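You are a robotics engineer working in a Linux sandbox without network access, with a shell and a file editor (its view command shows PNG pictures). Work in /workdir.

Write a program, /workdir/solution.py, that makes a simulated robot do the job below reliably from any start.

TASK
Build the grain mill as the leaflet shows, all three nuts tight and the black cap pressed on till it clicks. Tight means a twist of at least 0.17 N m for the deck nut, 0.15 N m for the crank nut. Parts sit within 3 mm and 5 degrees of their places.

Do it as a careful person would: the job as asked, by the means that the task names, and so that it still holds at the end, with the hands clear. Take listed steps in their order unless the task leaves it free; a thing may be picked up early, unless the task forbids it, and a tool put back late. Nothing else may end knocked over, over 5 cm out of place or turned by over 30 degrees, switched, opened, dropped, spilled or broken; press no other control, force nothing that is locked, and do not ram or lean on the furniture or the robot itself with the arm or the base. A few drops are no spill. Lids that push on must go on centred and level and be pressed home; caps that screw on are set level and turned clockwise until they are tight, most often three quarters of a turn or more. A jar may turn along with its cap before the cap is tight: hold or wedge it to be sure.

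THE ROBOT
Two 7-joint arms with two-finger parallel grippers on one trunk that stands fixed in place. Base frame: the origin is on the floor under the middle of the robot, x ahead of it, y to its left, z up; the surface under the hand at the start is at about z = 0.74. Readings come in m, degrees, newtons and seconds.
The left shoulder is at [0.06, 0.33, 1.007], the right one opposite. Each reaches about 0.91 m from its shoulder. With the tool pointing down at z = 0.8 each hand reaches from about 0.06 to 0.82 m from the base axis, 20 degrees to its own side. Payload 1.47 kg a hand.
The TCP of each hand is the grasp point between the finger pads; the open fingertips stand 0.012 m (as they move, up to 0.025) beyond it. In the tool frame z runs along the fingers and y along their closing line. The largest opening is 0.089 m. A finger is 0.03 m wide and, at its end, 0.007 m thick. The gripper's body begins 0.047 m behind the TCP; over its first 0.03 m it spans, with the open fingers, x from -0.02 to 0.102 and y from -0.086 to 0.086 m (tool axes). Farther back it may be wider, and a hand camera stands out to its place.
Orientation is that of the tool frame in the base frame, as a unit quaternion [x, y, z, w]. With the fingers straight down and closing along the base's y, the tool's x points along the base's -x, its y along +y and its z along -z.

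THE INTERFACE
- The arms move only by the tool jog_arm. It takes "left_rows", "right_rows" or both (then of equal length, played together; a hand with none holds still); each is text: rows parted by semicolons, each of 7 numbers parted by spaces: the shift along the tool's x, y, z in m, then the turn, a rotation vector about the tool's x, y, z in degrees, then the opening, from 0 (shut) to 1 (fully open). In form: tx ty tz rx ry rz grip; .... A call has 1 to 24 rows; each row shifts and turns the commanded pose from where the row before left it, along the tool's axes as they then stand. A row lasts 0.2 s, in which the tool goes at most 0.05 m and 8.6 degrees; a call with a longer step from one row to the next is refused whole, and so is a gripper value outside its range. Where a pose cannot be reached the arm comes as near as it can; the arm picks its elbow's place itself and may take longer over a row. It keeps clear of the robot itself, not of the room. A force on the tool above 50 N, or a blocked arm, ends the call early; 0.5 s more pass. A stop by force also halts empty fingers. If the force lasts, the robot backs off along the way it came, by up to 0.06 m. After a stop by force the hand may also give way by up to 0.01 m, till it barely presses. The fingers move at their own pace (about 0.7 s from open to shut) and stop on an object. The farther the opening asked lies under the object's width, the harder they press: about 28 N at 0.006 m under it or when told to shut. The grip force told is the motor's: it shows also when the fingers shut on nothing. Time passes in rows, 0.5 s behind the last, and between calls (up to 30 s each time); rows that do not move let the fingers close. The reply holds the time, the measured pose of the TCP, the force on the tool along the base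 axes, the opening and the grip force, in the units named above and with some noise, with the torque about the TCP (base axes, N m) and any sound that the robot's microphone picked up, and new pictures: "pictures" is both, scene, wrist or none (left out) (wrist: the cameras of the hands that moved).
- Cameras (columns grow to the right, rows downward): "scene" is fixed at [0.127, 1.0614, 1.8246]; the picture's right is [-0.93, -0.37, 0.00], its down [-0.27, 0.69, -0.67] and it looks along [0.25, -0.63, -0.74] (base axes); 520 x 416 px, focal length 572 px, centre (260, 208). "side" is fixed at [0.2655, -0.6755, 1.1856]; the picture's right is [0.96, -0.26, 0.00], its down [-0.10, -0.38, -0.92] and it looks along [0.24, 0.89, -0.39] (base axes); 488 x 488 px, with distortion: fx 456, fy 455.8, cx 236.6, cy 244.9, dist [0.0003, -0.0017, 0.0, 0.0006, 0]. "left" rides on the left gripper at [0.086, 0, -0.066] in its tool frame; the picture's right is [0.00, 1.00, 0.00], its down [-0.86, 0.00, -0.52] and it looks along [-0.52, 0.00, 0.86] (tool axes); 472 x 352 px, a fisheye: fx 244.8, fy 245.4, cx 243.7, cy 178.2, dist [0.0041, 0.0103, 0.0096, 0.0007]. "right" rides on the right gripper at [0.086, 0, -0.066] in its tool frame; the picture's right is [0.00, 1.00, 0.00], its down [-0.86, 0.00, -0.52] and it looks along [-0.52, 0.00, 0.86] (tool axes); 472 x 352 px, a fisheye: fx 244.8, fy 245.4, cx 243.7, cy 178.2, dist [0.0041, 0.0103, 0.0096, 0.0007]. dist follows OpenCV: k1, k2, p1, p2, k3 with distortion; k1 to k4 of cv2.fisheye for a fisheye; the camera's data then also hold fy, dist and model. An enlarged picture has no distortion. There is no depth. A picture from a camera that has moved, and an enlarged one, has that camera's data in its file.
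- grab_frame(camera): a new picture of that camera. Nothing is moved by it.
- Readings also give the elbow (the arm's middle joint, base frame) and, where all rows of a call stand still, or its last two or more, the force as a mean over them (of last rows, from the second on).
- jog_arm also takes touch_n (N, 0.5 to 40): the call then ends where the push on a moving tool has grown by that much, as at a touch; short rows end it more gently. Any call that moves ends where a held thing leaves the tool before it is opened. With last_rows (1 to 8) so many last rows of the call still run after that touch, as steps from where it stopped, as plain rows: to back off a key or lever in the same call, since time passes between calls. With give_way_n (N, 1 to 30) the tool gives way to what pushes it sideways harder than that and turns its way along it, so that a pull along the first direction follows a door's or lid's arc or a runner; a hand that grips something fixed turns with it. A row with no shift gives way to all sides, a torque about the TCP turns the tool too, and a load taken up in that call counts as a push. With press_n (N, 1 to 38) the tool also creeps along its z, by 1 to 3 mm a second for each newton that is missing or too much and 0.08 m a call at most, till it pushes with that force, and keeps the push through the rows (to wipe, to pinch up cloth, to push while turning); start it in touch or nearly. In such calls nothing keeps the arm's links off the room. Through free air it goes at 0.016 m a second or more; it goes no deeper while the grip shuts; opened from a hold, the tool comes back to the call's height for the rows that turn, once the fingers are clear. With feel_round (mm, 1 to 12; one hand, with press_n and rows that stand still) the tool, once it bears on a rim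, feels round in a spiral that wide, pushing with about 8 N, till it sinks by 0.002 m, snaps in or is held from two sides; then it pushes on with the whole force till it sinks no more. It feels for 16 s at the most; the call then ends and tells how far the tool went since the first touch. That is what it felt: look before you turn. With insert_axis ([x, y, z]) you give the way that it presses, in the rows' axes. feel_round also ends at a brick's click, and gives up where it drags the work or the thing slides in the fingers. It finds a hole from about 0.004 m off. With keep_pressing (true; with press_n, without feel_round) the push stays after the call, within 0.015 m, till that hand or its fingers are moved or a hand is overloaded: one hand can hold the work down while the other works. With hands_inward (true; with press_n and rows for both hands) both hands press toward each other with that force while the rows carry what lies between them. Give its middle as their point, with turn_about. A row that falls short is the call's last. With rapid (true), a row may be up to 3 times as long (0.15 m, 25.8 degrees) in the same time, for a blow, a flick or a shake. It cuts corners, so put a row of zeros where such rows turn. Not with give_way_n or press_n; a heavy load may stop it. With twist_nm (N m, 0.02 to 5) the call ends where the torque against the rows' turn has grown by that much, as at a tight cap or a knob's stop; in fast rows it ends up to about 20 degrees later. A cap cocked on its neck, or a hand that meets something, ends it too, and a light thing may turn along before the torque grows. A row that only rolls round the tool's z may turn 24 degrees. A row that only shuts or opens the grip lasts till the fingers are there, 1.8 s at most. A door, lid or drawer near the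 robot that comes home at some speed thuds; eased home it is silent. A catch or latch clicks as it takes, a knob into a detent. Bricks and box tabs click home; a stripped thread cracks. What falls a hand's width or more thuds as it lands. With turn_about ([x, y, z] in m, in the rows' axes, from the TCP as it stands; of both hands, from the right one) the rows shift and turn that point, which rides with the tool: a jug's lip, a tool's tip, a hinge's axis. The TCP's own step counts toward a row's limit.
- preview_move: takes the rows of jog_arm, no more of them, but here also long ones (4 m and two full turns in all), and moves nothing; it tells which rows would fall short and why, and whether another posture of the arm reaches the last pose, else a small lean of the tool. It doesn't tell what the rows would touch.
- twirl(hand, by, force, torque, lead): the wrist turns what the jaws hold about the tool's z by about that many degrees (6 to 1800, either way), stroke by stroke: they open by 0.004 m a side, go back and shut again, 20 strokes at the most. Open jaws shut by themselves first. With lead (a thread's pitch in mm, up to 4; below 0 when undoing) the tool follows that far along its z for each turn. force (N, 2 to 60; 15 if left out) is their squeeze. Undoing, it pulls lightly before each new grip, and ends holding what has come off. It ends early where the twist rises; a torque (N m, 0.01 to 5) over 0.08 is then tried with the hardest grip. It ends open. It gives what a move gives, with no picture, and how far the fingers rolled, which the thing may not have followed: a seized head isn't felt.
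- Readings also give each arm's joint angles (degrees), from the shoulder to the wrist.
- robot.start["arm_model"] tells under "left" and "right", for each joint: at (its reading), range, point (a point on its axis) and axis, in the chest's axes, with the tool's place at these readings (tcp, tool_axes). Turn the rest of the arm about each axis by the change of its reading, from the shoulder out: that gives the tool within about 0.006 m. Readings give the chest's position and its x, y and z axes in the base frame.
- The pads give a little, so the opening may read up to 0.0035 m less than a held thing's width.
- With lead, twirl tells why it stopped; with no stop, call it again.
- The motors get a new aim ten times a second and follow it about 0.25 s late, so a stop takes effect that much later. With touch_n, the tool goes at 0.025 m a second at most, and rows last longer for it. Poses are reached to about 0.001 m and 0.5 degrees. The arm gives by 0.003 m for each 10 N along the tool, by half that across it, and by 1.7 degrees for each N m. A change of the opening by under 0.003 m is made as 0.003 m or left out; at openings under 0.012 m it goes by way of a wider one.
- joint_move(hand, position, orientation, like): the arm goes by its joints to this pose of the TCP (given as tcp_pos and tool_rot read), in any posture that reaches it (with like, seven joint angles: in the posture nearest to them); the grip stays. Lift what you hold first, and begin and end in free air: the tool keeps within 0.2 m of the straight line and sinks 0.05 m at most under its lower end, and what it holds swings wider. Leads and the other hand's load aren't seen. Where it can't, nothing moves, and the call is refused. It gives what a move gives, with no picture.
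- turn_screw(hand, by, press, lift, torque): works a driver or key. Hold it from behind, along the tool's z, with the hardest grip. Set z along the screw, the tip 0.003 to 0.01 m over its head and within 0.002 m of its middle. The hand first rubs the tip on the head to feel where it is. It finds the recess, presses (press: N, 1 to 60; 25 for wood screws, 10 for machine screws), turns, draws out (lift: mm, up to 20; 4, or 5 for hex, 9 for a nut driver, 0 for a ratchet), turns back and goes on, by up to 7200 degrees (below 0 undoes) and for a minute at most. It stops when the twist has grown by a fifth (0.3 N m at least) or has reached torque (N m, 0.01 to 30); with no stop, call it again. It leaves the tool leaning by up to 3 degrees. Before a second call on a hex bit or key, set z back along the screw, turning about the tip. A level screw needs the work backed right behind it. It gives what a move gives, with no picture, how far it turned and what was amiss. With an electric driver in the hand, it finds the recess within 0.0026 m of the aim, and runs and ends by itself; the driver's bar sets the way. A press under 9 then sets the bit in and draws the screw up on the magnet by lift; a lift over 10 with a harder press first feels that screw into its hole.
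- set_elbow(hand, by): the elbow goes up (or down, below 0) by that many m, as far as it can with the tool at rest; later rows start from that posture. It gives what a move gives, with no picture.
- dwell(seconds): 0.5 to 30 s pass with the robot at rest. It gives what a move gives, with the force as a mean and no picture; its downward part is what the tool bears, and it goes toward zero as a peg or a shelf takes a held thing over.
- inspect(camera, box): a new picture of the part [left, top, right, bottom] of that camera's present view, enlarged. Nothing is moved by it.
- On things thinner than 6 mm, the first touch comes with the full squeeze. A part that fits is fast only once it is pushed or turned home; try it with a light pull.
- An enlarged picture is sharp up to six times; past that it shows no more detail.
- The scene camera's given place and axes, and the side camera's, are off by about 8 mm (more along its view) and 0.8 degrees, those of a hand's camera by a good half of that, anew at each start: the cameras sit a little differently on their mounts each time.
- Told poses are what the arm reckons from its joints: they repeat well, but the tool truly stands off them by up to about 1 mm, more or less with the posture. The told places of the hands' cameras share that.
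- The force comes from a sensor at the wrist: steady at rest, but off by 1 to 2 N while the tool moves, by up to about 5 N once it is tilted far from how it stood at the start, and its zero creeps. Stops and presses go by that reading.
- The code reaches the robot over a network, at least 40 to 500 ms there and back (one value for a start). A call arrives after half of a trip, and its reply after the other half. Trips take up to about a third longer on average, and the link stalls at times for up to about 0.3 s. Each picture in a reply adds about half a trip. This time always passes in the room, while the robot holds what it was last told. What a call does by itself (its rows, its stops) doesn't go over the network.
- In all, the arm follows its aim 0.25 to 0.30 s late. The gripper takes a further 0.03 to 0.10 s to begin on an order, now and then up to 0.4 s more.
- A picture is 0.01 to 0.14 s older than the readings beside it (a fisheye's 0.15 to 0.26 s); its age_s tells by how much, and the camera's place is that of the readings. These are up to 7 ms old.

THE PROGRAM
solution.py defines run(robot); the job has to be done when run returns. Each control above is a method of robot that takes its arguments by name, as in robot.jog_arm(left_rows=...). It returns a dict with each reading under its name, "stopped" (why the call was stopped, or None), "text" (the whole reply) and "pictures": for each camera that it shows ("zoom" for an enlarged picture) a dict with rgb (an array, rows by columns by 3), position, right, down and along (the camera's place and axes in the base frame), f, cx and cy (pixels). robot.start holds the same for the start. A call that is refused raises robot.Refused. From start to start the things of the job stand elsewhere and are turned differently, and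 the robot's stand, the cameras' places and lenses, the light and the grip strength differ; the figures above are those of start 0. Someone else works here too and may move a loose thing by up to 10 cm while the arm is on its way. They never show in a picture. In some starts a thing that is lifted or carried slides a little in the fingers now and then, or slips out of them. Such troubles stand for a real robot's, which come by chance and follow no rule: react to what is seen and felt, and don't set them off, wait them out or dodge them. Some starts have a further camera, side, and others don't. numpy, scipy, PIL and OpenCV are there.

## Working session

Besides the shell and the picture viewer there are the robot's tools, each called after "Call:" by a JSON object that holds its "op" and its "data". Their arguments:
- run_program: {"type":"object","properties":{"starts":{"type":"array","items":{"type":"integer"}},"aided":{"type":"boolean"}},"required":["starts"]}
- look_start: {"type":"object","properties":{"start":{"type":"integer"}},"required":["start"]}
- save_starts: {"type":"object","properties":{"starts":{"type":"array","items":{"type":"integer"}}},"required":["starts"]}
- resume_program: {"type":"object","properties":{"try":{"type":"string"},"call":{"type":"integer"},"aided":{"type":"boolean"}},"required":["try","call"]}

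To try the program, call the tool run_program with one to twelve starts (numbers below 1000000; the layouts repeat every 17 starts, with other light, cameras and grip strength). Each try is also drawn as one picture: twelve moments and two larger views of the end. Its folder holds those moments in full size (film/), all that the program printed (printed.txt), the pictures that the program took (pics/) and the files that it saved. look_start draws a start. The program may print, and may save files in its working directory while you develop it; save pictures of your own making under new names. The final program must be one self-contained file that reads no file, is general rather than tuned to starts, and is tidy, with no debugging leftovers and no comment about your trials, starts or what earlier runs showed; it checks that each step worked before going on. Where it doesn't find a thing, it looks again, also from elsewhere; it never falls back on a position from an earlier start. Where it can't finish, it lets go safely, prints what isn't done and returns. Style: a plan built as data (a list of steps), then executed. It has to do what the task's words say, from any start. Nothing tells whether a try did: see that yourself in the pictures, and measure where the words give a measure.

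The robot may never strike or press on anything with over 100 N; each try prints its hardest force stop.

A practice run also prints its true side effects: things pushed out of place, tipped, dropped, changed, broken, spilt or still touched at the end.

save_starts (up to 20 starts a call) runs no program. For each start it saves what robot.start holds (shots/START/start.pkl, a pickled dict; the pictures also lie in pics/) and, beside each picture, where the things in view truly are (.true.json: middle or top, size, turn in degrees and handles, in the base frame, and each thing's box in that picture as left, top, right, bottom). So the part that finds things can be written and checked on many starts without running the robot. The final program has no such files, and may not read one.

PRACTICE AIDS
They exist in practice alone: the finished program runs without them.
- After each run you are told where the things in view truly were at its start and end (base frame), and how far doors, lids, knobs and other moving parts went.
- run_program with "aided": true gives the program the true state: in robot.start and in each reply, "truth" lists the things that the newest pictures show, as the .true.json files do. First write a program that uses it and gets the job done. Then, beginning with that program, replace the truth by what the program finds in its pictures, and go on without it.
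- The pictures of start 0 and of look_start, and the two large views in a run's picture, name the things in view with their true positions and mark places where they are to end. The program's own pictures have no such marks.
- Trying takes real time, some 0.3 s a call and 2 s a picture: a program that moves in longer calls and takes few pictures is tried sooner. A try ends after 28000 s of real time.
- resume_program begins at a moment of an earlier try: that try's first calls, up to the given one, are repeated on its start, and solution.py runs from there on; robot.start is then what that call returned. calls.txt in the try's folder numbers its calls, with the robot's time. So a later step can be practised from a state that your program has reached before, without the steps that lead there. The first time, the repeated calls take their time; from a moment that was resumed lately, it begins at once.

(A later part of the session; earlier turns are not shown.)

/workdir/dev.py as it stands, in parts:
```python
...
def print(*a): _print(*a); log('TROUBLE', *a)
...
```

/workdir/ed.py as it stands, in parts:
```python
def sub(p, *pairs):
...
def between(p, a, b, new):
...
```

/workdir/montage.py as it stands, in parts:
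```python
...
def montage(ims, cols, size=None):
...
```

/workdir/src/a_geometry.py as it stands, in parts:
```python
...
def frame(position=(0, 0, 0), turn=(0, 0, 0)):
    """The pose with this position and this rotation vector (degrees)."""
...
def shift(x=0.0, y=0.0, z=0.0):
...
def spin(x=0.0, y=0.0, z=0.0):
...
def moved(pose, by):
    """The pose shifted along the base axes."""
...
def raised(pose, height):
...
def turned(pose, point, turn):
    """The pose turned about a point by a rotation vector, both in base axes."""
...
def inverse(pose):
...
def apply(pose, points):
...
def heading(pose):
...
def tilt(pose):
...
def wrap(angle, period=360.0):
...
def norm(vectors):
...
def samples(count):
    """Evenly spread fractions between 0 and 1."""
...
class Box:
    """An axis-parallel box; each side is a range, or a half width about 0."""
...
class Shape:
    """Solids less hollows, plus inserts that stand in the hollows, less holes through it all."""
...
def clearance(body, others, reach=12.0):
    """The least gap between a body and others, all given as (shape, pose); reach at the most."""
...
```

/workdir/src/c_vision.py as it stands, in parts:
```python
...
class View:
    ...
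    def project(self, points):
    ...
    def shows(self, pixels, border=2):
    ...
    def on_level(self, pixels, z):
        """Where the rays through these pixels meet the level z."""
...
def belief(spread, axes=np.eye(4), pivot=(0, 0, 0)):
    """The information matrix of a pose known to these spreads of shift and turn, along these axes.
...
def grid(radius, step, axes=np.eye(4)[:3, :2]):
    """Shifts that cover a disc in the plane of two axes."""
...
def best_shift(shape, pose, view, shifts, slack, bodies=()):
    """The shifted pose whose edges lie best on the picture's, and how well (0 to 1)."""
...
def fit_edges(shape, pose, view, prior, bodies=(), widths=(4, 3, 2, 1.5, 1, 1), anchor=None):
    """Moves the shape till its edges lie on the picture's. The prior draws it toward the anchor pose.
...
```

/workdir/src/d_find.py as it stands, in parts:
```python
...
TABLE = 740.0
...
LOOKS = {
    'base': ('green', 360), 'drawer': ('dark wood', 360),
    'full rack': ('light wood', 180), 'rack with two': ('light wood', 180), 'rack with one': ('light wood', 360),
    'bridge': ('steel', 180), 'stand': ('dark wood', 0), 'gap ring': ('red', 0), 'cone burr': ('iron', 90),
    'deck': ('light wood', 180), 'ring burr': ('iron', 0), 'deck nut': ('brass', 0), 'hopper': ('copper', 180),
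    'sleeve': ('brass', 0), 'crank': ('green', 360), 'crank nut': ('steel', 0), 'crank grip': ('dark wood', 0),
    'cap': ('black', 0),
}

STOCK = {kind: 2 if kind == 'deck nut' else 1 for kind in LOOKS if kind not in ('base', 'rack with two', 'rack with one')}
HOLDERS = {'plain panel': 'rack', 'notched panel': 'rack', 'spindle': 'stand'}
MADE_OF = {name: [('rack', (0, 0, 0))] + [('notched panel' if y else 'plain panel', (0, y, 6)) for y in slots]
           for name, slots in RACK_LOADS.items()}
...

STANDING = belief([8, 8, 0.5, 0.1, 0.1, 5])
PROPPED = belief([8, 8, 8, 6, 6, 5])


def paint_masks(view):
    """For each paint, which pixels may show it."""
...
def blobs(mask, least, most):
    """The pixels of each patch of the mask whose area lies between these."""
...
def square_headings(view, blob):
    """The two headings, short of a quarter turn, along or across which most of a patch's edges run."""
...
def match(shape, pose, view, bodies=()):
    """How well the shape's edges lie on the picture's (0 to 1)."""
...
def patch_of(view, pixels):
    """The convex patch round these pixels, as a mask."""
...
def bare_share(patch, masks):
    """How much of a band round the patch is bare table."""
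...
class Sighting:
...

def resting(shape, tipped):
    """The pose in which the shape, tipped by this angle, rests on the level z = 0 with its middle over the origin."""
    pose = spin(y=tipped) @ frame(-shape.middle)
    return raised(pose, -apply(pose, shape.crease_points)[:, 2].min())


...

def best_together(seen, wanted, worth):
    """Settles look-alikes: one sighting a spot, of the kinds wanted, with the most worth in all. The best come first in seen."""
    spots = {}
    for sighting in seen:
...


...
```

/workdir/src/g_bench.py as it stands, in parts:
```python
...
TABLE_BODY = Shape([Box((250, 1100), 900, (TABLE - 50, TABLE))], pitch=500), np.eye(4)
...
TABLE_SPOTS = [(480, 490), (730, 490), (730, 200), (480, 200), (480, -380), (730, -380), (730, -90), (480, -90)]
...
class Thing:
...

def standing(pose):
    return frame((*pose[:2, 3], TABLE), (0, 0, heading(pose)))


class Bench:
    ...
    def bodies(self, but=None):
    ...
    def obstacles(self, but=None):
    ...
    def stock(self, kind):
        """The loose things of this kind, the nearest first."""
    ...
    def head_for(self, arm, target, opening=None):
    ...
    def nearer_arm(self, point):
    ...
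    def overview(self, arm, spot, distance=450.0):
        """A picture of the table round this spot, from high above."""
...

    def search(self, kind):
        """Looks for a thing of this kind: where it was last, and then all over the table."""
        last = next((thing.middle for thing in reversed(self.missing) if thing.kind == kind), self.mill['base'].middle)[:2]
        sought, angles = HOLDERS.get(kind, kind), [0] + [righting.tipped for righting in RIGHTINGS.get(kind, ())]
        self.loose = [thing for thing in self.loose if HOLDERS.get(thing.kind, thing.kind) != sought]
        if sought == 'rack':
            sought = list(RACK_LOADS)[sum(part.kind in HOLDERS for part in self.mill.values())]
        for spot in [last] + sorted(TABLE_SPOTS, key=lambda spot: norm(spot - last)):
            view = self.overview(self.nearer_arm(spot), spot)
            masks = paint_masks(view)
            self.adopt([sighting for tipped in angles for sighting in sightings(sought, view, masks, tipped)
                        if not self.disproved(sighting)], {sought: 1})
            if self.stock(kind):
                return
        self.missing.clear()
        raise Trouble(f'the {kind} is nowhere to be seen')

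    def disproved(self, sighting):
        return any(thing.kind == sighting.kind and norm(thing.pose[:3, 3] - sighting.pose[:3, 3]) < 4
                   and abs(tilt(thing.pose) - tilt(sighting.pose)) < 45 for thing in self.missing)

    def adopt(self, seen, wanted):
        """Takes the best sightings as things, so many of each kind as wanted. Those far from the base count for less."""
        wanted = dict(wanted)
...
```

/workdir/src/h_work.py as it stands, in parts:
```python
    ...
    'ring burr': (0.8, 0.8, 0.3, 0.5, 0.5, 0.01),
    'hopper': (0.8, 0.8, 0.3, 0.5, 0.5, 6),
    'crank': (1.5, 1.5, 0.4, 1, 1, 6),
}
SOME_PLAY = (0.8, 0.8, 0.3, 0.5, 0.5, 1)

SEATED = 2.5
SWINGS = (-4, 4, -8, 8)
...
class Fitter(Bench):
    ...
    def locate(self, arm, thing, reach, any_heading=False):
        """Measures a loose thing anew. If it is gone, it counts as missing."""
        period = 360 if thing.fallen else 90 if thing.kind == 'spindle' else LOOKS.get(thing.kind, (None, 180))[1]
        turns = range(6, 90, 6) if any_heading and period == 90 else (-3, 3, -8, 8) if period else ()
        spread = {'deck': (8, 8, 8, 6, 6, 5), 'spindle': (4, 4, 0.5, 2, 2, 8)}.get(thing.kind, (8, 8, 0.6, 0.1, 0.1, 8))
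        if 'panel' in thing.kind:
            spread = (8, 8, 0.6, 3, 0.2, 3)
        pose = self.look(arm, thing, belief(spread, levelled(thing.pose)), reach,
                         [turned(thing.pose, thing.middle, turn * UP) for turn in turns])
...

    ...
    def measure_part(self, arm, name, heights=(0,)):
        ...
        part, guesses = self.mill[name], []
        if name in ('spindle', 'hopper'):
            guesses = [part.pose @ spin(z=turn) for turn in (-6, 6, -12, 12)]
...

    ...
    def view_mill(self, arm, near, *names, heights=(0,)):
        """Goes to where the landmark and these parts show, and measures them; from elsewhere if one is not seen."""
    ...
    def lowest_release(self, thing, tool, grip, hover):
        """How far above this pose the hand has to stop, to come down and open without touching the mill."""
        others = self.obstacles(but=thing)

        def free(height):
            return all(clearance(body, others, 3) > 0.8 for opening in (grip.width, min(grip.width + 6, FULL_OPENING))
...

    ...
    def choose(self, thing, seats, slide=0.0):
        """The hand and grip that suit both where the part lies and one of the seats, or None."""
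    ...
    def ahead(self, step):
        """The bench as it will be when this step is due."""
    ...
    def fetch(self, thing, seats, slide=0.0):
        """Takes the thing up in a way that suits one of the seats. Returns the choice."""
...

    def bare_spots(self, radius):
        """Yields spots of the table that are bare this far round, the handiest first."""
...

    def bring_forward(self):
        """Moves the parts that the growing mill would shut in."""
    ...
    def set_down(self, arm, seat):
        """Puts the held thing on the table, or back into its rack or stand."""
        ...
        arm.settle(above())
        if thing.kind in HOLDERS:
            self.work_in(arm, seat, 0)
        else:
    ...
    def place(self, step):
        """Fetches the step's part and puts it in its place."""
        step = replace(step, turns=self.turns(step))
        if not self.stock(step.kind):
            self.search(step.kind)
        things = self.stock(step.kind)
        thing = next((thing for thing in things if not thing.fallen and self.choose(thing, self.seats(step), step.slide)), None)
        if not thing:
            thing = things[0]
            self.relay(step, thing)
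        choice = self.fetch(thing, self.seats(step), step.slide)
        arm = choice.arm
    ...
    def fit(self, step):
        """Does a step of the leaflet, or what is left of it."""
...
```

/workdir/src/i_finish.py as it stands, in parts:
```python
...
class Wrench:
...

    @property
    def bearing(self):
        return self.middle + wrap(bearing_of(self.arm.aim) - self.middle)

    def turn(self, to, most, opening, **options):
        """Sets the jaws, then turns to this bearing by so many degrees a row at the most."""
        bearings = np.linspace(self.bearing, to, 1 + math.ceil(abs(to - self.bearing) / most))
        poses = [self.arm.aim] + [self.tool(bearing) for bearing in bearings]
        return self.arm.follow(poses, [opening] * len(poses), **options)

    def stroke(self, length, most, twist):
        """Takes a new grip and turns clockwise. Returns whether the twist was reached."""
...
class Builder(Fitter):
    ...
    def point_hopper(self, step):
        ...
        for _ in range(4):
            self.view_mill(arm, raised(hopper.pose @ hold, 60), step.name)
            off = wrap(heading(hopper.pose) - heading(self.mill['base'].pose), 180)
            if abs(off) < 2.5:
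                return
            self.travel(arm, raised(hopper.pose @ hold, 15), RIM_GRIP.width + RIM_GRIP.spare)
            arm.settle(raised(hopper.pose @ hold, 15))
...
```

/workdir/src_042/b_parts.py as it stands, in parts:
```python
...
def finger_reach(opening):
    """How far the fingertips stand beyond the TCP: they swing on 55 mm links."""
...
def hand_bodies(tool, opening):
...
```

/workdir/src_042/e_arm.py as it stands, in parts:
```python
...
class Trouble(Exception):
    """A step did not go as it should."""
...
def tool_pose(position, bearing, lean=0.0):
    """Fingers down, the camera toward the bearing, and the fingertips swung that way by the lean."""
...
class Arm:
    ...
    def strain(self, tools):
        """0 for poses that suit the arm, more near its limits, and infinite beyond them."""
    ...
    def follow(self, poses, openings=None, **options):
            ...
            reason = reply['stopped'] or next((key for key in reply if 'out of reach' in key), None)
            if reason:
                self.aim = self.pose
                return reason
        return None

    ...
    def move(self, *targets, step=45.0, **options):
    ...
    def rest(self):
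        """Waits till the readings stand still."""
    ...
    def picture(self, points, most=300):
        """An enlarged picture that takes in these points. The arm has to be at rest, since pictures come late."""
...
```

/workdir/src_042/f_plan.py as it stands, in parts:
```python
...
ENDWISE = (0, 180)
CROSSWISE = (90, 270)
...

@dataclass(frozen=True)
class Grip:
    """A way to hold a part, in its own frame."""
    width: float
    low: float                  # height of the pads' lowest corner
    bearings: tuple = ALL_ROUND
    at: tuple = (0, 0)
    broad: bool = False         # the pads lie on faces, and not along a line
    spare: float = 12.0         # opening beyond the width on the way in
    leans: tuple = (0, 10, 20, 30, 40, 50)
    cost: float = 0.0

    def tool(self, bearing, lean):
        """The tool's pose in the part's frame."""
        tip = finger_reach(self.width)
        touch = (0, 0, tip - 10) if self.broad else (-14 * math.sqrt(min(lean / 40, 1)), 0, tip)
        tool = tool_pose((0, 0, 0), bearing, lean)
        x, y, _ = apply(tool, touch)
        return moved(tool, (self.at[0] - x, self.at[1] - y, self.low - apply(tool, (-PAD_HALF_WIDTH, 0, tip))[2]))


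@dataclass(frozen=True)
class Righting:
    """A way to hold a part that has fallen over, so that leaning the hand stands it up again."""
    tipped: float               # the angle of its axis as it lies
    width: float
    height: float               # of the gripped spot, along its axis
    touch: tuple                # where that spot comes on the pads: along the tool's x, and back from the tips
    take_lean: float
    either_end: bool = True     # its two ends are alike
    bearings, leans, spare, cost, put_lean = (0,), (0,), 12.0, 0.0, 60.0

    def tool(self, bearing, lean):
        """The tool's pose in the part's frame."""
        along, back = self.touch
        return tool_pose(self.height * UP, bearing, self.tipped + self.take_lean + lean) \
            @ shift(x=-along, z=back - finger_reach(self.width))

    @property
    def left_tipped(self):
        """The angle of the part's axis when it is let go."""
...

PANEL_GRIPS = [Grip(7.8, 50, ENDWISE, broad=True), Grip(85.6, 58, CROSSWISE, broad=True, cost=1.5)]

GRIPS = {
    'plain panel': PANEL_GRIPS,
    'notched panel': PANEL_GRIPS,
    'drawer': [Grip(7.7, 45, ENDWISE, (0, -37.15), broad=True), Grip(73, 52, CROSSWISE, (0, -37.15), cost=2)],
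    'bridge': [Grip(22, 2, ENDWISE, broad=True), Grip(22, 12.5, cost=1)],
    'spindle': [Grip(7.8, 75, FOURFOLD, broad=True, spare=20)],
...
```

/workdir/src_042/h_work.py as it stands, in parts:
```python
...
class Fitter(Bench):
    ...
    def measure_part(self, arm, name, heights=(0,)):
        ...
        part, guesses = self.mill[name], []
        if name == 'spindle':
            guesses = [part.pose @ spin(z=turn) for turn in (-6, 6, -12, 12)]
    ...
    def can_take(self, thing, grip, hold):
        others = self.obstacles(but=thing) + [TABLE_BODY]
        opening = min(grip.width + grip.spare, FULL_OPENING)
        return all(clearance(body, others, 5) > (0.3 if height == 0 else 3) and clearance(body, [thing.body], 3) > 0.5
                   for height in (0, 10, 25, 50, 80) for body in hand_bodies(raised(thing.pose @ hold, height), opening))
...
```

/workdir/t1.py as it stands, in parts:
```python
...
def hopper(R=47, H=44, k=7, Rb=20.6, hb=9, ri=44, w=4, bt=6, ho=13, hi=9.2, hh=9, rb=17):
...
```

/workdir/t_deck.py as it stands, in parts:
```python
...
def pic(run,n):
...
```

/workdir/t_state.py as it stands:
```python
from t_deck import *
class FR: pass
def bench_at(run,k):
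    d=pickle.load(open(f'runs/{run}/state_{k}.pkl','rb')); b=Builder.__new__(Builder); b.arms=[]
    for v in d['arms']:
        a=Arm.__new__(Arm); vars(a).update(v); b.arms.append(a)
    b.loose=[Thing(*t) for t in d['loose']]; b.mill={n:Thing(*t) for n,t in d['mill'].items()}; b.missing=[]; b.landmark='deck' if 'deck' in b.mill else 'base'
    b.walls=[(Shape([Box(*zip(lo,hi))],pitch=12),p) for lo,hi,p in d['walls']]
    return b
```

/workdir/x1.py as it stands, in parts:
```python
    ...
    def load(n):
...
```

```bash
cd /workdir; python - <<'E'
import cv2,glob
from montage import montage
cv2.imwrite('v/m.png',montage([cv2.imread(f) for f in sorted(glob.glob('runs/050_start26/z*.png'))],3,(350,350)))
E
```

```text
(no output)
```

View /workdir/v/m.png

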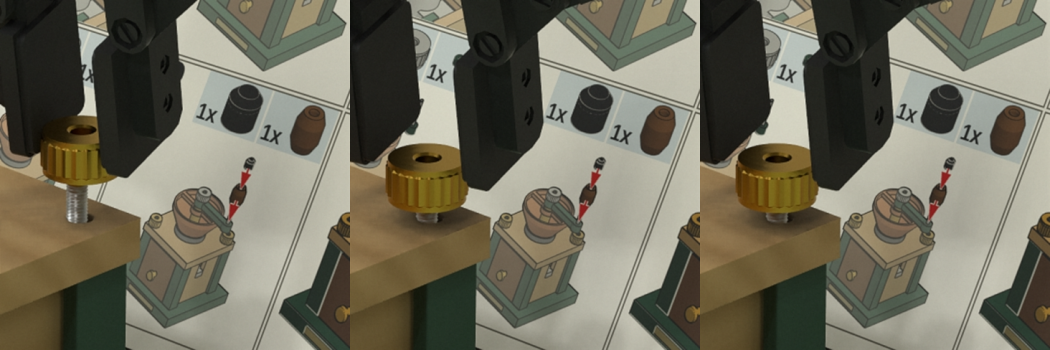

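```bash
cd /workdir && python - <<'E'
from ed import *
sub('src/e_arm.py', """            if reason:
                self.aim = self.pose
""", """            if reason:
                self.rest()                 # the arm springs back after a stop
                self.aim = self.pose
""")
E
sed -n 1,246p src/a_geometry.py | sed -n '95,246p'
cat > t_hop.py <<'E'
from t_state import *
import re
BAR=Shape([Box((14*s,43*s),4,(39,44)) for s in (-1,1)],pitch=0.5)
for s,true in ((23,-87),(7,175),(14,-90),(19,-86),(20,87),(21,177),(25,93),(27,89)):
    run=f'048_start{s}'
    l=[l for l in pickle.load(open(f'runs/{run}/looks.pkl','rb')) if l['kind']=='hopper'][-1]
    v=pic(run,l['n']); B=[(SHAPES[k],p) for k,p in l['bodies']]
    p=l['fit']; p0=p@spin(z=wrap(true-heading(p),180))
    print(s,'%.1f'%wrap(heading(p)-true,180),*['%2d'%(100*match(BAR,p0@spin(z=t),v,B)) for t in range(-12,13)])
    print('      ',*['%2d'%(100*fit_edges(SHAPES['hopper'],p0@spin(z=t),v,belief((.8,.8,.3,.5,.5,.01)),B,(1,)).support) for t in range(-12,13)])
E
python t_hop.py
```

```text
    """Evenly spread fractions between 0 and 1."""
    count = max(int(count), 1)
    return (np.arange(count) + 0.5) / count


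class Box:
    """An axis-parallel box; each side is a range, or a half width about 0."""

    def __init__(self, x, y, z):
        spans = np.array([(-s, s) if np.isscalar(s) else sorted(s) for s in (x, y, z)], float)
        self.low, self.high = spans.T

    def distance(self, points):
        over = np.abs(points - (self.low + self.high) / 2) - (self.high - self.low) / 2
        return np.maximum(np.maximum(over[..., 0], over[..., 1]), over[..., 2])

    def creases(self, pitch):
        for axis in range(3):
            along = np.eye(3)[axis]
            length = self.high[axis] - self.low[axis]
            for corner in itertools.product(*zip(self.low, self.high)):
                if corner[axis] == self.low[axis]:
                    points = corner + np.outer(samples(length / pitch + 0.137) * length, along)
                    yield points, np.tile(along, (len(points), 1))

    def outlines(self, eye, pitch):
        return ()


class Cone:
    """A cylinder or cut cone along z, from radius r0 at z0 to radius r1 at z1."""

    def __init__(self, z0, z1, r0, r1=None, x=0.0, y=0.0):
        self.z0, self.z1, self.r0, self.r1 = z0, z1, r0, r0 if r1 is None else r1
        self.x, self.y = x, y
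        self.slope = (self.r1 - r0) / (z1 - z0)
        wide = max(r0, self.r1)
        self.low, self.high = np.array([x - wide, y - wide, z0]), np.array([x + wide, y + wide, z1])

    def radius(self, z):
        return self.r0 + self.slope * (z - self.z0)

    def distance(self, points):
        z = points[..., 2]
        out = np.hypot(points[..., 0] - self.x, points[..., 1] - self.y) - self.radius(z)
        return np.maximum(out / math.hypot(1, self.slope), np.maximum(self.z0 - z, z - self.z1))

    def creases(self, pitch):
        for z, r in ((self.z0, self.r0), (self.z1, self.r1)):
            angle = 2 * np.pi * samples(max(32, 2 * np.pi * r / pitch))
            cos, sin, zero = np.cos(angle), np.sin(angle), np.zeros(len(angle))
            yield np.stack([self.x + r * cos, self.y + r * sin, z + zero], 1), np.stack([-sin, cos, zero], 1)

    def outlines(self, eye, pitch):
        """The two lines along which the mantle turns away from the eye."""
        away = math.hypot(eye[0] - self.x, eye[1] - self.y)
        if abs(self.radius(eye[2])) >= away:
            return
        z = self.z0 + (self.z1 - self.z0) * samples((self.z1 - self.z0) / pitch + 0.137)
        for side in (-1, 1):
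            angle = math.atan2(eye[1] - self.y, eye[0] - self.x) + side * math.acos(self.radius(eye[2]) / away)
            cos, sin = math.cos(angle), math.sin(angle)
            points = np.stack([self.x + self.radius(z) * cos, self.y + self.radius(z) * sin, z], 1)
            yield points, np.tile(unit(np.array([self.slope * cos, self.slope * sin, 1])), (len(z), 1))


def lathe(*profile, x=0.0, y=0.0):
    """The cones of a turned profile, given as (z, radius) from the bottom up."""
    return [Cone(z0, z1, r0, r1, x, y) for (z0, r0), (z1, r1) in zip(profile, profile[1:]) if z1 > z0]


def bore(z0, z1, radius, chamfer=0.0, x=0.0, y=0.0):
    """A round hole right through, with a chamfer at both mouths."""
    mouth = radius + chamfer
    return [Cone(z0 - 9, z1 + 9, radius, radius, x, y),
            *lathe((z0, mouth), (z0 + chamfer, radius), (z1 - chamfer, radius), (z1, mouth), x=x, y=y)]


def square_hole(z0, z1, half):
    return [Box(half, half, (z0 - 9, z1 + 9)), Box(half, half, (z0, z1))]


class Shape:
    """Solids less hollows, plus inserts that stand in the hollows, less holes through it all."""

    def __init__(self, solids, hollows=(), inserts=(), holes=(), pitch=1.5):
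        self.solids, self.hollows, self.inserts, self.holes = map(list, (solids, hollows, inserts, holes))
        self.pitch = pitch
        self.low = np.min([s.low for s in self.solids + self.inserts], 0)
        self.high = np.max([s.high for s in self.solids + self.inserts], 0)
        self.middle = (self.low + self.high) / 2
        self.radius = float(norm(self.high - self.middle))
        self.corners = np.array(list(itertools.product(*zip(self.low, self.high))))
        self.crease_points, self.crease_tangents = self._real_creases()
        self.sparse = self.crease_points[np.unique(np.round(self.crease_points / 3), axis=0, return_index=True)[1]]

    def distance(self, points, reach=10.0):
        """Roughly the signed distance to the surface; right up to reach."""
        out = np.full(points.shape[:-1], float(reach))
        near = np.all((points > self.low - reach) & (points < self.high + reach), -1)
        if near.any():
            close = points[near]
            value = np.min([s.distance(close) for s in self.solids], 0)
            for hollow in self.hollows:
                value = np.maximum(value, -hollow.distance(close))
            for insert in self.inserts:
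                value = np.minimum(value, insert.distance(close))
            for hole in self.holes:
                value = np.maximum(value, -hole.distance(close))
            out[near] = np.minimum(value, reach)
        return out

    def outward(self, points):
        """The direction out of the surface at these points of it."""
        steps = 0.2 * np.eye(3)
        return unit(self.distance(points[:, None] + steps) - self.distance(points[:, None] - steps))

    def _real_creases(self):
        """The pieces' edges, without those that are buried or lie in a flat face."""
        pieces = self.solids + self.hollows + self.inserts + self.holes
        lines = [line for piece in pieces for line in piece.creases(self.pitch)]
        points, tangents = (np.concatenate(part) for part in zip(*lines))
        first = np.unique(np.round(points * 4), axis=0, return_index=True)[1]
        points, tangents = points[first], tangents[first]
        across = unit(np.cross(tangents, [0.31, 0.53, 0.79]))
        angle = 2 * np.pi * samples(24)[:, None, None]
        ring = points + 0.25 * (np.cos(angle) * across + np.sin(angle) * np.cross(tangents, across))
        filled = np.sum(self.distance(ring) < 1e-6, 0)
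        keep = (filled > 1) & (filled < 23) & (np.abs(filled - 12) > 1)
        return points[keep], tangents[keep]

    def edges(self, eye):
        """Points and tangents of all creases, and of the outlines as seen from the eye."""
        lines = [(self.crease_points, self.crease_tangents)]
        for solid in self.solids + self.inserts:
            for points, tangents in solid.outlines(eye, self.pitch):
                on_surface = np.abs(self.distance(points)) < 0.1
                lines.append((points[on_surface], tangents[on_surface]))
        return tuple(np.concatenate(part) for part in zip(*lines))


def clearance(body, others, reach=12.0):
    """The least gap between a body and others, all given as (shape, pose); reach at the most."""
    shape, pose = body
    least = reach
    for other, other_pose in others:
        between = inverse(pose) @ other_pose
        box = apply(between, other.corners)
        if np.all(box.min(0) < shape.high + reach) and np.all(box.max(0) > shape.low - reach):
            least = min(least, shape.distance(apply(between, other.sparse), reach).min(),
                        other.distance(apply(inverse(between), shape.sparse), reach).min())
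    return least
23 -3.6 43 42 40 38 38 36 36 39 35 28 34 38 41 39 33 28 29 27 29 24 26 35 36 38 38
       65 65 65 66 66 66 66 67 67 67 67 68 70 68 66 66 67 66 66 65 65 65 65 65 65
7 -0.0 47 48 52 52 46 35 32 31 29 25 22 37 46 44 31 29 28 25 26 22 24 27 34 37 37
       65 66 66 66 66 66 67 67 68 68 68 69 70 68 68 67 67 66 66 65 65 66 66 66 66
14 0.3 47 41 37 34 37 34 30 27 29 30 29 30 41 37 35 27 22 21 19 21 23 26 31 32 35
       64 65 65 65 65 65 66 65 66 66 66 66 68 67 66 66 66 66 65 65 65 65 65 65 65
19 0.1 30 28 25 24 20 21 19 20 19 21 27 38 45 45 38 33 28 24 25 25 23 28 29 35 37
       65 64 64 64 64 65 65 65 65 66 67 68 69 68 68 67 66 65 65 65 64 64 64 64 64
20 -0.2 30 29 25 25 24 25 22 22 23 26 32 45 49 48 42 34 27 24 26 24 24 26 27 31 34
       64 64 64 64 64 65 65 65 65 65 66 68 68 68 67 66 65 65 65 64 64 64 64 64 64
21 0.4 46 47 41 43 45 41 37 32 32 30 26 33 45 40 43 44 33 29 32 29 28 28 27 29 33
       65 65 65 65 65 65 66 66 67 67 67 67 69 68 67 68 66 66 65 65 65 65 64 64 64
25 -0.2 34 36 36 36 35 33 34 33 30 28 27 40 44 36 25 27 27 27 27 27 29 29 29 34 33
       65 64 65 65 65 65 66 66 66 66 66 69 70 67 65 66 66 65 65 64 65 64 64 64 65
27 -0.4 31 28 25 22 21 20 18 14 15 18 27 41 44 25 18 14 13 14 20 19 16 19 24 24 26
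       64 63 63 63 63 63 63 63 64 65 66 68 68 66 65 64 64 64 64 63 63 63 63 63 63
```

```bash
cd /workdir && cp -r src src_048 && sed -n 1,94p src/a_geometry.py
```

```text
import copy
import functools
import itertools
import math
from collections.abc import Callable
from dataclasses import dataclass, replace

import cv2
import numpy as np
from scipy.optimize import linear_sum_assignment
from scipy.spatial.transform import Rotation

# ----------------------------------------------------------------------------
# Poses (4 x 4 matrices) and solid shapes
# ----------------------------------------------------------------------------

UP = np.array([0.0, 0.0, 1.0])


def frame(position=(0, 0, 0), turn=(0, 0, 0)):
    """The pose with this position and this rotation vector (degrees)."""
    pose = np.eye(4)
    pose[:3, :3] = cv2.Rodrigues(np.radians(np.asarray(turn, float)))[0]
    pose[:3, 3] = position
    return pose


def shift(x=0.0, y=0.0, z=0.0):
    return frame((x, y, z))


def spin(x=0.0, y=0.0, z=0.0):
    return frame(turn=(x, y, z))


def moved(pose, by):
    """The pose shifted along the base axes."""
    return frame(by) @ pose


def raised(pose, height):
    return moved(pose, UP * height)


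def turned(pose, point, turn):
    """The pose turned about a point by a rotation vector, both in base axes."""
    return frame(point, turn) @ moved(pose, -point)


def inverse(pose):
    out = np.eye(4)
    out[:3, :3] = pose[:3, :3].T
    out[:3, 3] = -pose[:3, :3].T @ pose[:3, 3]
    return out


def apply(pose, points):
    return np.asarray(points, float) @ pose[:3, :3].T + pose[:3, 3]


def rotation_vector(pose):
    return Rotation.from_matrix(pose[:3, :3]).as_rotvec(degrees=True)


def squared(pose):
    """The pose without the rounding errors of its axes."""
    return frame(pose[:3, 3], rotation_vector(pose))


def heading(pose):
    return math.degrees(math.atan2(-pose[0, 1], pose[1, 1]))


def tilt(pose):
    return math.degrees(math.acos(np.clip(pose[2, 2], -1, 1)))


def levelled(pose):
    return frame(pose[:3, 3], (0, 0, heading(pose)))


def wrap(angle, period=360.0):
    return (angle + period / 2) % period - period / 2


def norm(vectors):
    return np.sqrt(np.sum(np.square(vectors), axis=-1))


def unit(vectors):
    return vectors / np.maximum(norm(vectors), 1e-9)[..., None]


def samples(count):
```

```bash
cd /workdir && python - <<'E'
from ed import *
sub('src/a_geometry.py', "import dataclass, replace", "import dataclass, field, replace")

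# finding
p='src/d_find.py'
sub(p, """    'cap': ('black', 0),
}

STOCK = {kind: 2 if kind == 'deck nut' else 1 for kind in LOOKS if kind not in ('base', 'rack with two', 'rack with one')}
HOLDERS = {'plain panel': 'rack', 'notched panel': 'rack', 'spindle': 'stand'}
""", """    'cap': ('black', 0), 'plain panel': ('light wood', 180), 'notched panel': ('light wood', 180), 'spindle': ('steel', 90),
}

HOLDERS = {'plain panel': 'rack', 'notched panel': 'rack', 'spindle': 'stand'}
STOCK = {kind: 2 if kind == 'deck nut' else 1 for kind in LOOKS
         if kind not in ('base', 'rack with two', 'rack with one', *HOLDERS)}
""",
"""STANDING = belief([8, 8, 0.5, 0.1, 0.1, 5])
PROPPED = belief([8, 8, 8, 6, 6, 5])
""", """# Spreads of shift and turn for a thing that stands flat on the table, and for one that may lie on something.
STANDING, PROPPED = (8, 8, 0.5, 0.1, 0.1, 6), (8, 8, 8, 6, 6, 5)
""")
between(p, "def resting(", "def best_together", '''def resting(shape, tipped=0.0, side=0.0):
    """The pose in which the shape rests on the level z = 0 with its middle over the origin, after it has been turned
    about its axis by the side and then tipped."""
    pose = spin(y=tipped) @ spin(z=side) @ frame(-shape.middle)
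    return raised(pose, -apply(pose, shape.crease_points)[:, 2].min())


def is_slab(kind, pose):
    """Whether the thing is broad and flat as it lies, and so may be propped up by something under it."""
    return kind == 'deck' or 'panel' in kind and tilt(pose) > 45


def sightings(kind, view, masks, tipped=0.0, side=0.0):
    """Each place where the view seems to show this kind of thing on the table, tipped in this way."""
    shape, (paint, period) = SHAPES[kind], LOOKS[kind]
    rest = resting(shape, tipped, side)
    scale = view.scale(view.on_level(view.centre, TABLE))
    extent = np.ptp(apply(rest, shape.sparse), axis=0) / scale
    footprint = extent[0] * extent[1]
    slack = 1 + int(shape.radius / scale > 30) + int(shape.radius / scale > 70)
    prior = belief(PROPPED if is_slab(kind, rest) else STANDING)
    found = []
    for blob in blobs(masks[paint], 0.15 * footprint, 2.5 * footprint + extent[0] * extent[2]):
        x, y, _ = view.on_level(blob.mean(0), TABLE + apply(rest, shape.middle)[2])
        if not view.shows(blob.mean(0), 0.4 * shape.radius / scale) or bare_share(patch_of(view, blob), masks) < 0.15:
            continue
        turns = [first + quarter for first in square_headings(view, blob) for quarter in range(0, 360 if tipped % 180 else period, 90)]
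        turns += range(0, 360, 12) if tipped % 180 else []
        shifts = grid(5 + 0.4 * shape.radius, slack * scale)
        tries = [best_shift(shape, frame((x, y, TABLE), (0, 0, turn)) @ rest, view, shifts, slack) for turn in turns or [0]]
        for pose, score in sorted(tries, key=lambda entry: -entry[1])[:4]:
            if score > 0.35:
                pose = fit_edges(shape, pose, view, prior, widths=(slack + 1,) * 2 * slack + (1.5, 1, 1)).pose
                outline = view.project(apply(pose, shape.sparse))
                patch = patch_of(view, outline)
                painted = masks[paint][patch > 0].mean() if patch.any() else 0.0
                score = match(shape, pose, view) * math.sqrt(painted * view.shows(outline).mean()) * bare_share(patch, masks)
                found.append(Sighting(kind, pose, score))
    return found


def masks_without(view, bodies):
    """The paint masks as if these bodies were bare table."""
    known = np.zeros(view.size[::-1], bool)
    for shape, pose in bodies:
        known |= cv2.dilate(patch_of(view, view.project(apply(pose, shape.sparse))), np.ones((3, 3))) > 0
    return {paint: mask | known if paint == 'table' else mask & ~known for paint, mask in paint_masks(view).items()}


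''')

# plan
p='src/f_plan.py'
sub(p, """    cost: float = 0.0

    def tool""", """    cost: float = 0.0
    rest: np.ndarray = field(default_factory=frame)     # the part's pose in the frame that these measures hold for

    def tool""",
"""        return moved(tool, (self.at[0] - x, self.at[1] - y, self.low - apply(tool, (-PAD_HALF_WIDTH, 0, tip))[2]))
""", """        lowest = apply(tool, (-PAD_HALF_WIDTH, 0, tip))[2]
        return inverse(self.rest) @ moved(tool, (self.at[0] - x, self.at[1] - y, self.low - lowest))
""", '"""A way to hold a part, in its own frame."""', '"""A way to hold a part."""')
between(p, "@dataclass(frozen=True)\nclass Righting", "PANEL_GRIPS", '''@dataclass(frozen=True)
class Righting:
    """A way in which a part lies after a fall, and how to hold it so that leaning the hand stands it up again."""
    tipped: float               # the angle of its axis as it lies
    width: float
    spot: tuple                 # where it is gripped
    touch: tuple                # where that spot comes on the pads: along the tool's x, and back from the tips
    take_lean: float
    put_lean: float = 60.0
    side: float = 0.0           # how it is turned about its axis
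    either_end: bool = False    # its two ends are alike
    bearings, leans, spare, cost = (0,), (0,), 12.0, 0.0

    def tool(self, bearing, lean):
        """The tool's pose in the part's frame."""
        along, back = self.touch
        return tool_pose(self.spot, bearing - self.side, self.tipped + self.take_lean + lean) \\
            @ shift(x=-along, z=back - finger_reach(self.width))

    def lying(self, shape):
        return resting(shape, self.tipped, self.side)

    def let_go(self, shape):
        """The part's pose when it is let go; it drops the rest of the way by itself."""
        return resting(shape, self.tipped + self.take_lean - self.put_lean, self.side)

    def carrying(self, shape):
        """A grip on the same spot, to move the part as it lies."""
        x, y, z = apply(self.lying(shape), self.spot)
        return Grip(self.width, max(z - 7, 1), ENDWISE, (x, y), cost=2, rest=self.lying(shape))


RIGHTINGS = {
    'plain panel': [Righting(90, 85.6, (0, 0, 52), (13, 2), -25, 65, side=90, either_end=True)],
    'notched panel': [Righting(90, 85.6, (0, 0, 52), (13, 2), -25, 65, side=90)],
    'bridge': [Righting(90, 22, (0, 0, 17), (-13, 5), 0, side=90)],
    'spindle': [Righting(92.7, 7.8, (0, 0, 82), (12, 2.5), -25)],
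    'gap ring': [Righting(90, 21, (0, 0, 3.5), (-11, 5), 0, either_end=True)],
    'cone burr': [Righting(107, 30, (0, 0, 8), (-8, 5), -10)],
    'ring burr': [Righting(73, 58, (0, 0, 22.5), (-4, 6), -13)],
    'deck nut': [Righting(90, 22.4, (0, 0, 6), (-11, 5), 0, either_end=True)],
    'sleeve': [Righting(90, 17.9, (0, 0, 34), (8, 4), -30, either_end=True)],
    'crank': [Righting(96, 6.9, (72.3, 0, 34), (13, 2.5), -30, side=side) for side in CROSSWISE],
    'crank nut': [Righting(90, 25.4, (0, 0, 5.5), (-11, 5), 0, either_end=True)],
    'crank grip': [Righting(90, 25, (0, 0, 18), (0, 4), -28, either_end=True)],
    'cap': [Righting(90, 16, (0, 0, 5.5), (-11, 5), 0), Righting(180, 16, (0, 0, 5), (4, 3), -20)],
}
HOPPER_TIPPED = 53.3            # it is too wide to grip as it lies, so it is pushed back onto its foot
FALLS = {kind: [(way.tipped, way.side) for way in ways] for kind, ways in RIGHTINGS.items()} | {'hopper': [(HOPPER_TIPPED, 0)]}

''')

# bench
p='src/g_bench.py'
between(p, "    @property\n    def grips", "def standing", '''    @property
    def righting(self):
        """The way in which it lies, if it has fallen."""
        return max(RIGHTINGS[self.kind], key=lambda righting: righting.lying(self.shape)[2, :3] @ self.pose[2, :3])

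    @property
    def grips(self):
        return [self.righting, self.righting.carrying(self.shape)] if self.fallen else GRIPS[self.kind]


''')
between(p, "    def search", "    def disproved", '''    def search(self, kind):
        """Looks for a thing of this kind: where it was last, and then all over the table. One that has not been taken
        out of its rack or stand is sought together with that."""
        last = next((thing for thing in reversed(self.missing) if thing.kind == kind), self.mill['base'])
        sought = kind
        if kind in HOLDERS and last.origin is None:
            sought = HOLDERS[kind]
            self.loose = [thing for thing in self.loose if HOLDERS.get(thing.kind, thing.kind) != sought]
        if sought == 'rack':
            sought = list(RACK_LOADS)[sum(part.kind in HOLDERS for part in self.mill.values())]
        for spot in [last.middle[:2]] + sorted(TABLE_SPOTS, key=lambda spot: norm(spot - last.middle[:2])):
            view = self.overview(self.nearer_arm(spot), spot)
            self.adopt([sighting for masks in (paint_masks(view), masks_without(view, self.bodies()))
                        for fall in [(0, 0)] + FALLS.get(sought, []) for sighting in sightings(sought, view, masks, *fall)
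                        if not self.disproved(sighting)], {sought: 1})
            for thing in self.stock(kind):
                thing.origin = last.origin
            if self.stock(kind):
                return
        self.missing = [thing for thing in self.missing if thing.kind != kind] + [last] * (last.origin is not None)
        raise Trouble(f'the {kind} is nowhere to be seen')

''')

# work
p='src/h_work.py'
sub(p, """    'hopper': (0.8, 0.8, 0.3, 0.5, 0.5, 6),
""", "", "if name in ('spindle', 'hopper'):", "if name == 'spindle':",
"""        period = 360 if thing.fallen else 90 if thing.kind == 'spindle' else LOOKS.get(thing.kind, (None, 180))[1]
""", """        period = 360 if thing.fallen else LOOKS[thing.kind][1]
""",
"""        spread = {'deck': (8, 8, 8, 6, 6, 5), 'spindle': (4, 4, 0.5, 2, 2, 8)}.get(thing.kind, (8, 8, 0.6, 0.1, 0.1, 8))
        if 'panel' in thing.kind:
            spread = (8, 8, 0.6, 3, 0.2, 3)
""", """        spread = PROPPED if is_slab(thing.kind, thing.pose) else STANDING
        if thing.kind in HOLDERS and not thing.fallen:
            spread = IN_HOLDER[HOLDERS[thing.kind]]
""",
"""SOME_PLAY = (0.8, 0.8, 0.3, 0.5, 0.5, 1)
""", """SOME_PLAY = (0.8, 0.8, 0.3, 0.5, 0.5, 1)
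IN_HOLDER = {'rack': (8, 8, 0.6, 3, 0.2, 3), 'stand': (4, 4, 0.5, 2, 2, 8)}
""",
"""        others = self.obstacles(but=thing)

        def free(height)""", """        others = self.obstacles(but=thing) + [TABLE_BODY]

        def free(height)""",
"        if thing.kind in HOLDERS:\n", "        if thing.kind in HOLDERS and tilt(seat) < 45:\n",
"""        if not self.stock(step.kind):
            self.search(step.kind)
        things = self.stock(step.kind)
        thing = next((thing for thing in things if not thing.fallen and self.choose(thing, self.seats(step), step.slide)), None)
        if not thing:
            thing = things[0]
            self.relay(step, thing)
""", """        thing = self.supply(step)
""")
between(p, "    def bare_spots", "    def bring_forward", '''    def bare_spots(self, thing):
        """Yields spots of the table that have room for the thing, the handiest first."""
        angles = 2 * np.pi * samples(16)
        ring = max(thing.shape.radius + 12, 45) * np.stack([np.cos(angles), np.sin(angles), 0 * angles], 1)
        for middle in (0, 250, -250):
            view = self.overview(self.nearer_arm((470, middle)), (470, middle))
            bare = masks_without(view, [thing.body])['table']
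            for spot in sorted(itertools.product(range(340, 641, 25), range(middle - 150, middle + 151, 25)),
                               key=lambda spot: math.hypot(spot[0] - 460, spot[1] / 2)):
                outline = view.project(ring + (*spot, TABLE))
                if view.shows(outline).all() and bare[patch_of(view, outline) > 0].mean() > 0.98:
                    yield spot

    def carry(self, thing, seats):
        """Takes the thing to one of these poses on the table, if a hand can. Returns whether it did."""
        seats = [seat for seat in seats if clearance((thing.shape, seat), self.obstacles(but=thing)) > 8]
        for _ in range(2 if thing.fallen and thing.righting.either_end else 1):
            if seats and self.choose(thing, seats):
                choice = self.fetch(thing, seats)
                self.set_down(choice.arm, seats[choice.seat])
                return True
            if thing.fallen and thing.righting.either_end:
                thing.pose = turned(thing.pose, thing.middle, 180 * thing.righting.lying(thing.shape)[2, :3] @ thing.pose[:3, :3].T)
        return False

    def relay(self, step, thing):
        """Puts the thing on a bare spot from which a hand can take it to its place when its step is due. One that has
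        fallen is stood up, or else laid down so that it can be."""
        later, fallen, failure = self.ahead(step), thing.fallen, Trouble(f'no hand can take the {thing.kind} to its place')
        lying, let_go = (thing.righting.lying(thing.shape), thing.righting.let_go(thing.shape)) if fallen else (frame(), frame())
        if not self.choose(thing, [raised(thing.pose, 150)]) and not self.choose(thing, [thing.pose], np.inf):
            raise failure
        for spot in itertools.islice(self.bare_spots(thing), 30):
            places = [frame((*spot, TABLE), (0, 0, turn)) for turn in range(0, 360, 45)]
            goals, slide = later.seats(step), step.slide
            if thing.kind != 'spindle':
                upright = resting(thing.shape, 0, thing.righting.side) if fallen else frame()
                handy = [place for place in places if later.choose(Thing(thing.kind, place @ upright), goals, slide)]
                goals, slide = [place @ let_go for place in handy], 0
                if self.carry(thing, goals):
                    thing.pose = thing.pose @ inverse(let_go) @ upright
                    return
            if fallen and goals and self.carry(thing, [place @ lying for place in places
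                                                       if later.choose(Thing(thing.kind, place @ lying), goals, slide)]):
                return
        raise failure

    def tip_back(self, hopper):
        """Pushes on the top of the fallen hopper's rim with the shut fingers, till it drops back onto its foot."""
        lying, push = hopper.pose @ inverse(resting(hopper.shape, HOPPER_TIPPED)), Grip(0, 66, at=(32, 0), broad=True)
        starts = [lying @ push.tool(bearing, lean) for lean in (0, 15, 30) for bearing in CROSSWISE + ENDWISE]
        way = -67 * lying[:3, 0]
        for start, arm in itertools.product(starts, sorted(self.arms, key=lambda arm: norm(arm.shoulder - hopper.middle))):
            tools = [raised(start, 30), start, moved(start, way / 2), moved(start, way)]
            if arm.strain(tools).max() < 2 and all(clearance(body, self.obstacles(but=hopper)) > 5
                                                   for tool in tools for body in hand_bodies(tool, 0)):
                self.head_for(arm, tools[0], 0)
                self.loose.remove(hopper)
                self.missing.append(hopper)
                arm.move(*tools[1:], step=6, touch_n=6)
                arm.move(raised(arm.aim, 40))
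                self.missing[-1] = Thing(hopper.kind, hopper.pose @ shift(z=-20))
                return
        raise Trouble('no hand can tip the hopper back')

    def supply(self, step):
        """A part that a hand can take to the step's place. One is sought, stood up and moved till that is so."""
        for _ in range(5):
            if not self.stock(step.kind):
                self.search(step.kind)
            things = self.stock(step.kind)
            if step.kind == 'hopper' and things[0].fallen:
                self.tip_back(things[0])
                continue
            for thing in things:
                if (step.kind == 'spindle' or not thing.fallen) and self.choose(thing, self.seats(step), step.slide):
                    return thing
            self.relay(step, things[0])
        raise Trouble(f'the {step.kind} cannot be brought within reach')

''')
sub(p, "thing.pose = turned(thing.pose, thing.middle, 180 * thing.righting.lying(thing.shape)[2, :3] @ thing.pose[:3, :3].T)",
 "thing.pose = turned(thing.pose, thing.middle, 180 * thing.pose[:3, :3] @ thing.righting.lying(thing.shape)[2, :3])",
"""                self.loose.remove(hopper)
                self.missing.append(hopper)
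                arm.move(*tools[1:], step=6, touch_n=6)
                arm.move(raised(arm.aim, 40))
                self.missing[-1] = Thing(hopper.kind, hopper.pose @ shift(z=-20))
                return
""", """                arm.move(*tools[1:], step=6, touch_n=6)
                arm.move(raised(arm.aim, 40))
                self.loose.remove(hopper)
                self.missing.append(Thing(hopper.kind, hopper.pose @ shift(z=-20)))
                return
""")

p='src/i_finish.py'
sub(p, """            self.view_mill(arm, raised(hopper.pose @ hold, 60), step.name)
""", """            self.view_mill(arm, raised(hopper.pose @ hold, 60), step.name)
            view = arm.picture(apply(hopper.pose, hopper.shape.sparse))
            hopper.pose = max((fit_edges(hopper.shape, hopper.pose @ spin(z=turn), view, belief(SOME_PLAY), self.bodies(but=hopper), (1, 1))
                               for turn in range(-18, 19)), key=lambda fit: fit.support).pose
""")
E
cat > t_fall.py <<'E'
from t_state import *
for kind,ways in RIGHTINGS.items():
    S=SHAPES[kind]
    for r in ways:
        L=raised(r.lying(S),TABLE); G=raised(r.let_go(S),TABLE); T=r.tool(0,0); op=min(r.width+r.spare,89)
        tb=lambda P,o:min(clearance(b,[TABLE_BODY],30) for b in hand_bodies(P,o))
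        me=lambda o:min(clearance(b,[(S,np.eye(4))],30) for b in hand_bodies(T,o))
        c=r.carrying(S)
        print('%-14s'%kind,r.tipped,'take lean %.0f'%(180-tilt(L@T)),'table %.1f %.1f'%(tb(L@T,op),tb(L@T,r.width)),'self %.1f %.1f %.1f'%(me(op),me(r.width),me(r.width-2)),'| put lean %.0f tipped %.0f table %.1f %.1f'%(180-tilt(G@T),tilt(G),tb(G@T,r.width),tb(G@T,min(89,r.width+6))),'| carry',*['%.1f/%.1f'%(min(clearance(b,[(S,np.eye(4))],30) for b in hand_bodies(c.tool(bb,l),op)),min(clearance(b,[(S,np.eye(4))],30) for b in hand_bodies(c.tool(bb,l),r.width-2))) for bb in (0,180) for l in (0,30)])
for run,n,kind in (('048_start1',79,'plain panel'),('048_start11',537,'hopper')):
    V=pickle.load(open(f'runs/{run}/views.pkl','rb')); b=bench_at(run,0 if kind!='hopper' else 12); b.loose=[t for t in b.loose if t.kind!=kind]
    for k in [k for k in sorted(V) if k>=n-3 and glob.glob(f'runs/{run}/o{k:04d}_overview*')][:3]:
        v=pic(run,k)
        for tag,m in (('all',paint_masks(v)),('without',masks_without(v,b.bodies()))):
            t=time.time(); s=sorted([s for f in [(0,0)]+FALLS[kind] for s in sightings(kind,v,m,*f)],key=lambda s:-s.score)
            print(run,k,tag,'%.1fs'%(time.time()-t),*['%.2f %s tilt %.0f;'%(x.score,apply(x.pose,SHAPES[kind].middle).round(),tilt(x.pose)) for x in s[:5:2]])
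E
python t_fall.py
```

```text
plain panel    90 take lean 25 table 30.0 30.0 self 1.7 0.2 -0.8 | put lean 65 tipped 0 table 30.0 30.0 | carry 1.7/-0.8 1.7/-0.8 1.7/-0.8 1.7/-0.8
notched panel  90 take lean 25 table 30.0 30.0 self 1.7 0.2 -0.8 | put lean 65 tipped 0 table 30.0 30.0 | carry 1.7/-0.8 1.7/-0.8 1.7/-0.8 1.7/-0.8
bridge         90 take lean 0 table 30.0 30.0 self 2.5 0.0 -1.0 | put lean 60 tipped 30 table 30.0 30.0 | carry -4.1/-4.0 -4.6/-5.0 -4.1/-4.0 -5.4/-5.1
spindle        92.7 take lean 25 table 30.0 30.0 self 6.1 0.1 -0.9 | put lean 60 tipped 8 table 30.0 30.0 | carry 6.1/-0.9 6.1/-0.9 6.1/-0.9 6.1/-0.9
gap ring       90 take lean 0 table 30.0 30.0 self 6.0 0.0 -1.0 | put lean 60 tipped 30 table 30.0 30.0 | carry 6.0/-1.0 6.0/-1.0 6.0/-1.0 6.0/-1.0
cone burr      107 take lean 10 table 30.0 30.0 self 3.3 -0.9 -0.9 | put lean 60 tipped 37 table 30.0 30.0 | carry 3.5/-3.4 2.7/-3.0 3.5/-3.4 3.2/-3.3
ring burr      73 take lean 13 table 30.0 30.0 self 6.0 0.0 -1.0 | put lean 60 tipped 0 table 30.0 30.0 | carry 6.0/-1.0 6.0/-1.0 6.0/-1.0 6.0/-1.0
deck nut       90 take lean 0 table 30.0 30.0 self 5.8 -0.1 -1.1 | put lean 60 tipped 30 table 30.0 30.0 | carry 5.9/-1.1 5.8/-1.1 5.9/-1.1 5.8/-1.1
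sleeve         90 take lean 30 table 30.0 30.0 self 6.1 0.1 -0.9 | put lean 60 tipped 0 table 30.0 30.0 | carry 6.1/-0.9 6.1/-0.9 6.1/-0.9 6.1/-0.9
crank          96 take lean 30 table 30.0 30.0 self 1.5 -0.6 -1.0 | put lean 60 tipped 6 table 30.0 30.0 | carry 3.6/-0.9 3.1/-0.9 3.6/-0.9 -0.2/-2.1
crank          96 take lean 30 table 30.0 30.0 self 1.5 -0.6 -1.0 | put lean 60 tipped 6 table 30.0 30.0 | carry 3.6/-0.9 3.1/-0.9 3.6/-0.9 -0.2/-2.1
crank nut      90 take lean 0 table 30.0 30.0 self 5.8 -0.2 -1.2 | put lean 60 tipped 30 table 30.0 30.0 | carry 5.8/-1.2 5.8/-1.2 5.8/-1.2 5.8/-1.2
crank grip     90 take lean 28 table 30.0 30.0 self 4.2 0.0 -1.0 | put lean 60 tipped 2 table 30.0 30.0 | carry 5.2/-1.0 4.1/-1.0 5.2/-1.0 4.0/-1.0
cap            90 take lean 0 table 30.0 30.0 self 3.0 0.0 -0.9 | put lean 60 tipped 30 table 30.0 30.0 | carry 3.9/-0.9 3.0/-0.9 3.9/-0.9 4.1/-0.9
cap            180 take lean 20 table 30.0 30.0 self 3.0 0.0 -1.0 | put lean 60 tipped 100 table 30.0 30.0 | carry 4.9/-0.9 3.1/-1.0 4.9/-0.9 3.1/-1.0
048_start1 79 all 1.8s 0.75 [606. 122. 741.] tilt 92; 0.74 [606. 122. 741.] tilt 88; 0.39 [412. 238. 723.] tilt 82;
048_start1 79 without 0.6s 0.75 [606. 122. 741.] tilt 92; 0.74 [606. 122. 741.] tilt 88; 0.27 [588.  96. 777.] tilt 0;
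048_start1 83 all 1.9s 0.78 [605. 121. 740.] tilt 88; 0.77 [605. 121. 740.] tilt 92; 0.38 [710. 372. 777.] tilt 0;
048_start1 83 without 0.6s 0.78 [605. 121. 740.] tilt 88; 0.77 [605. 121. 740.] tilt 92; 0.27 [597. 108. 777.] tilt 0;
048_start1 93 all 1.7s 0.53 [710. 370. 777.] tilt 0; 0.32 [639. 358. 778.] tilt 0; 0.30 [664. 361. 752.] tilt 79;
048_start1 93 without 0.1s 0.31 [546. 390. 777.] tilt 0;
048_start11 539 all 1.3s 0.45 [ 491. -247.  762.] tilt 0; 0.44 [ 490. -247.  763.] tilt 0; 0.36 [ 486. -254.  770.] tilt 53;
048_start11 539 without 1.2s 0.52 [ 491. -247.  762.] tilt 0; 0.52 [ 491. -247.  763.] tilt 0; 0.42 [ 486. -254.  770.] tilt 53;
048_start11 548 all 1.2s 0.51 [ 489. -254.  764.] tilt 0; 0.50 [ 489. -254.  764.] tilt 0; 0.28 [ 493. -234.  769.] tilt 53;
048_start11 548 without 1.1s 0.61 [ 489. -254.  764.] tilt 0; 0.60 [ 489. -254.  764.] tilt 0; 0.30 [ 504. -240.  769.] tilt 53;
048_start11 556 all 1.2s 0.51 [ 488. -254.  764.] tilt 0; 0.51 [ 488. -254.  764.] tilt 0; 0.27 [ 468. -259.  769.] tilt 53;
048_start11 556 without 1.2s 0.61 [ 488. -254.  764.] tilt 0; 0.61 [ 488. -254.  764.] tilt 0; 0.29 [ 503. -244.  769.] tilt 53;
```

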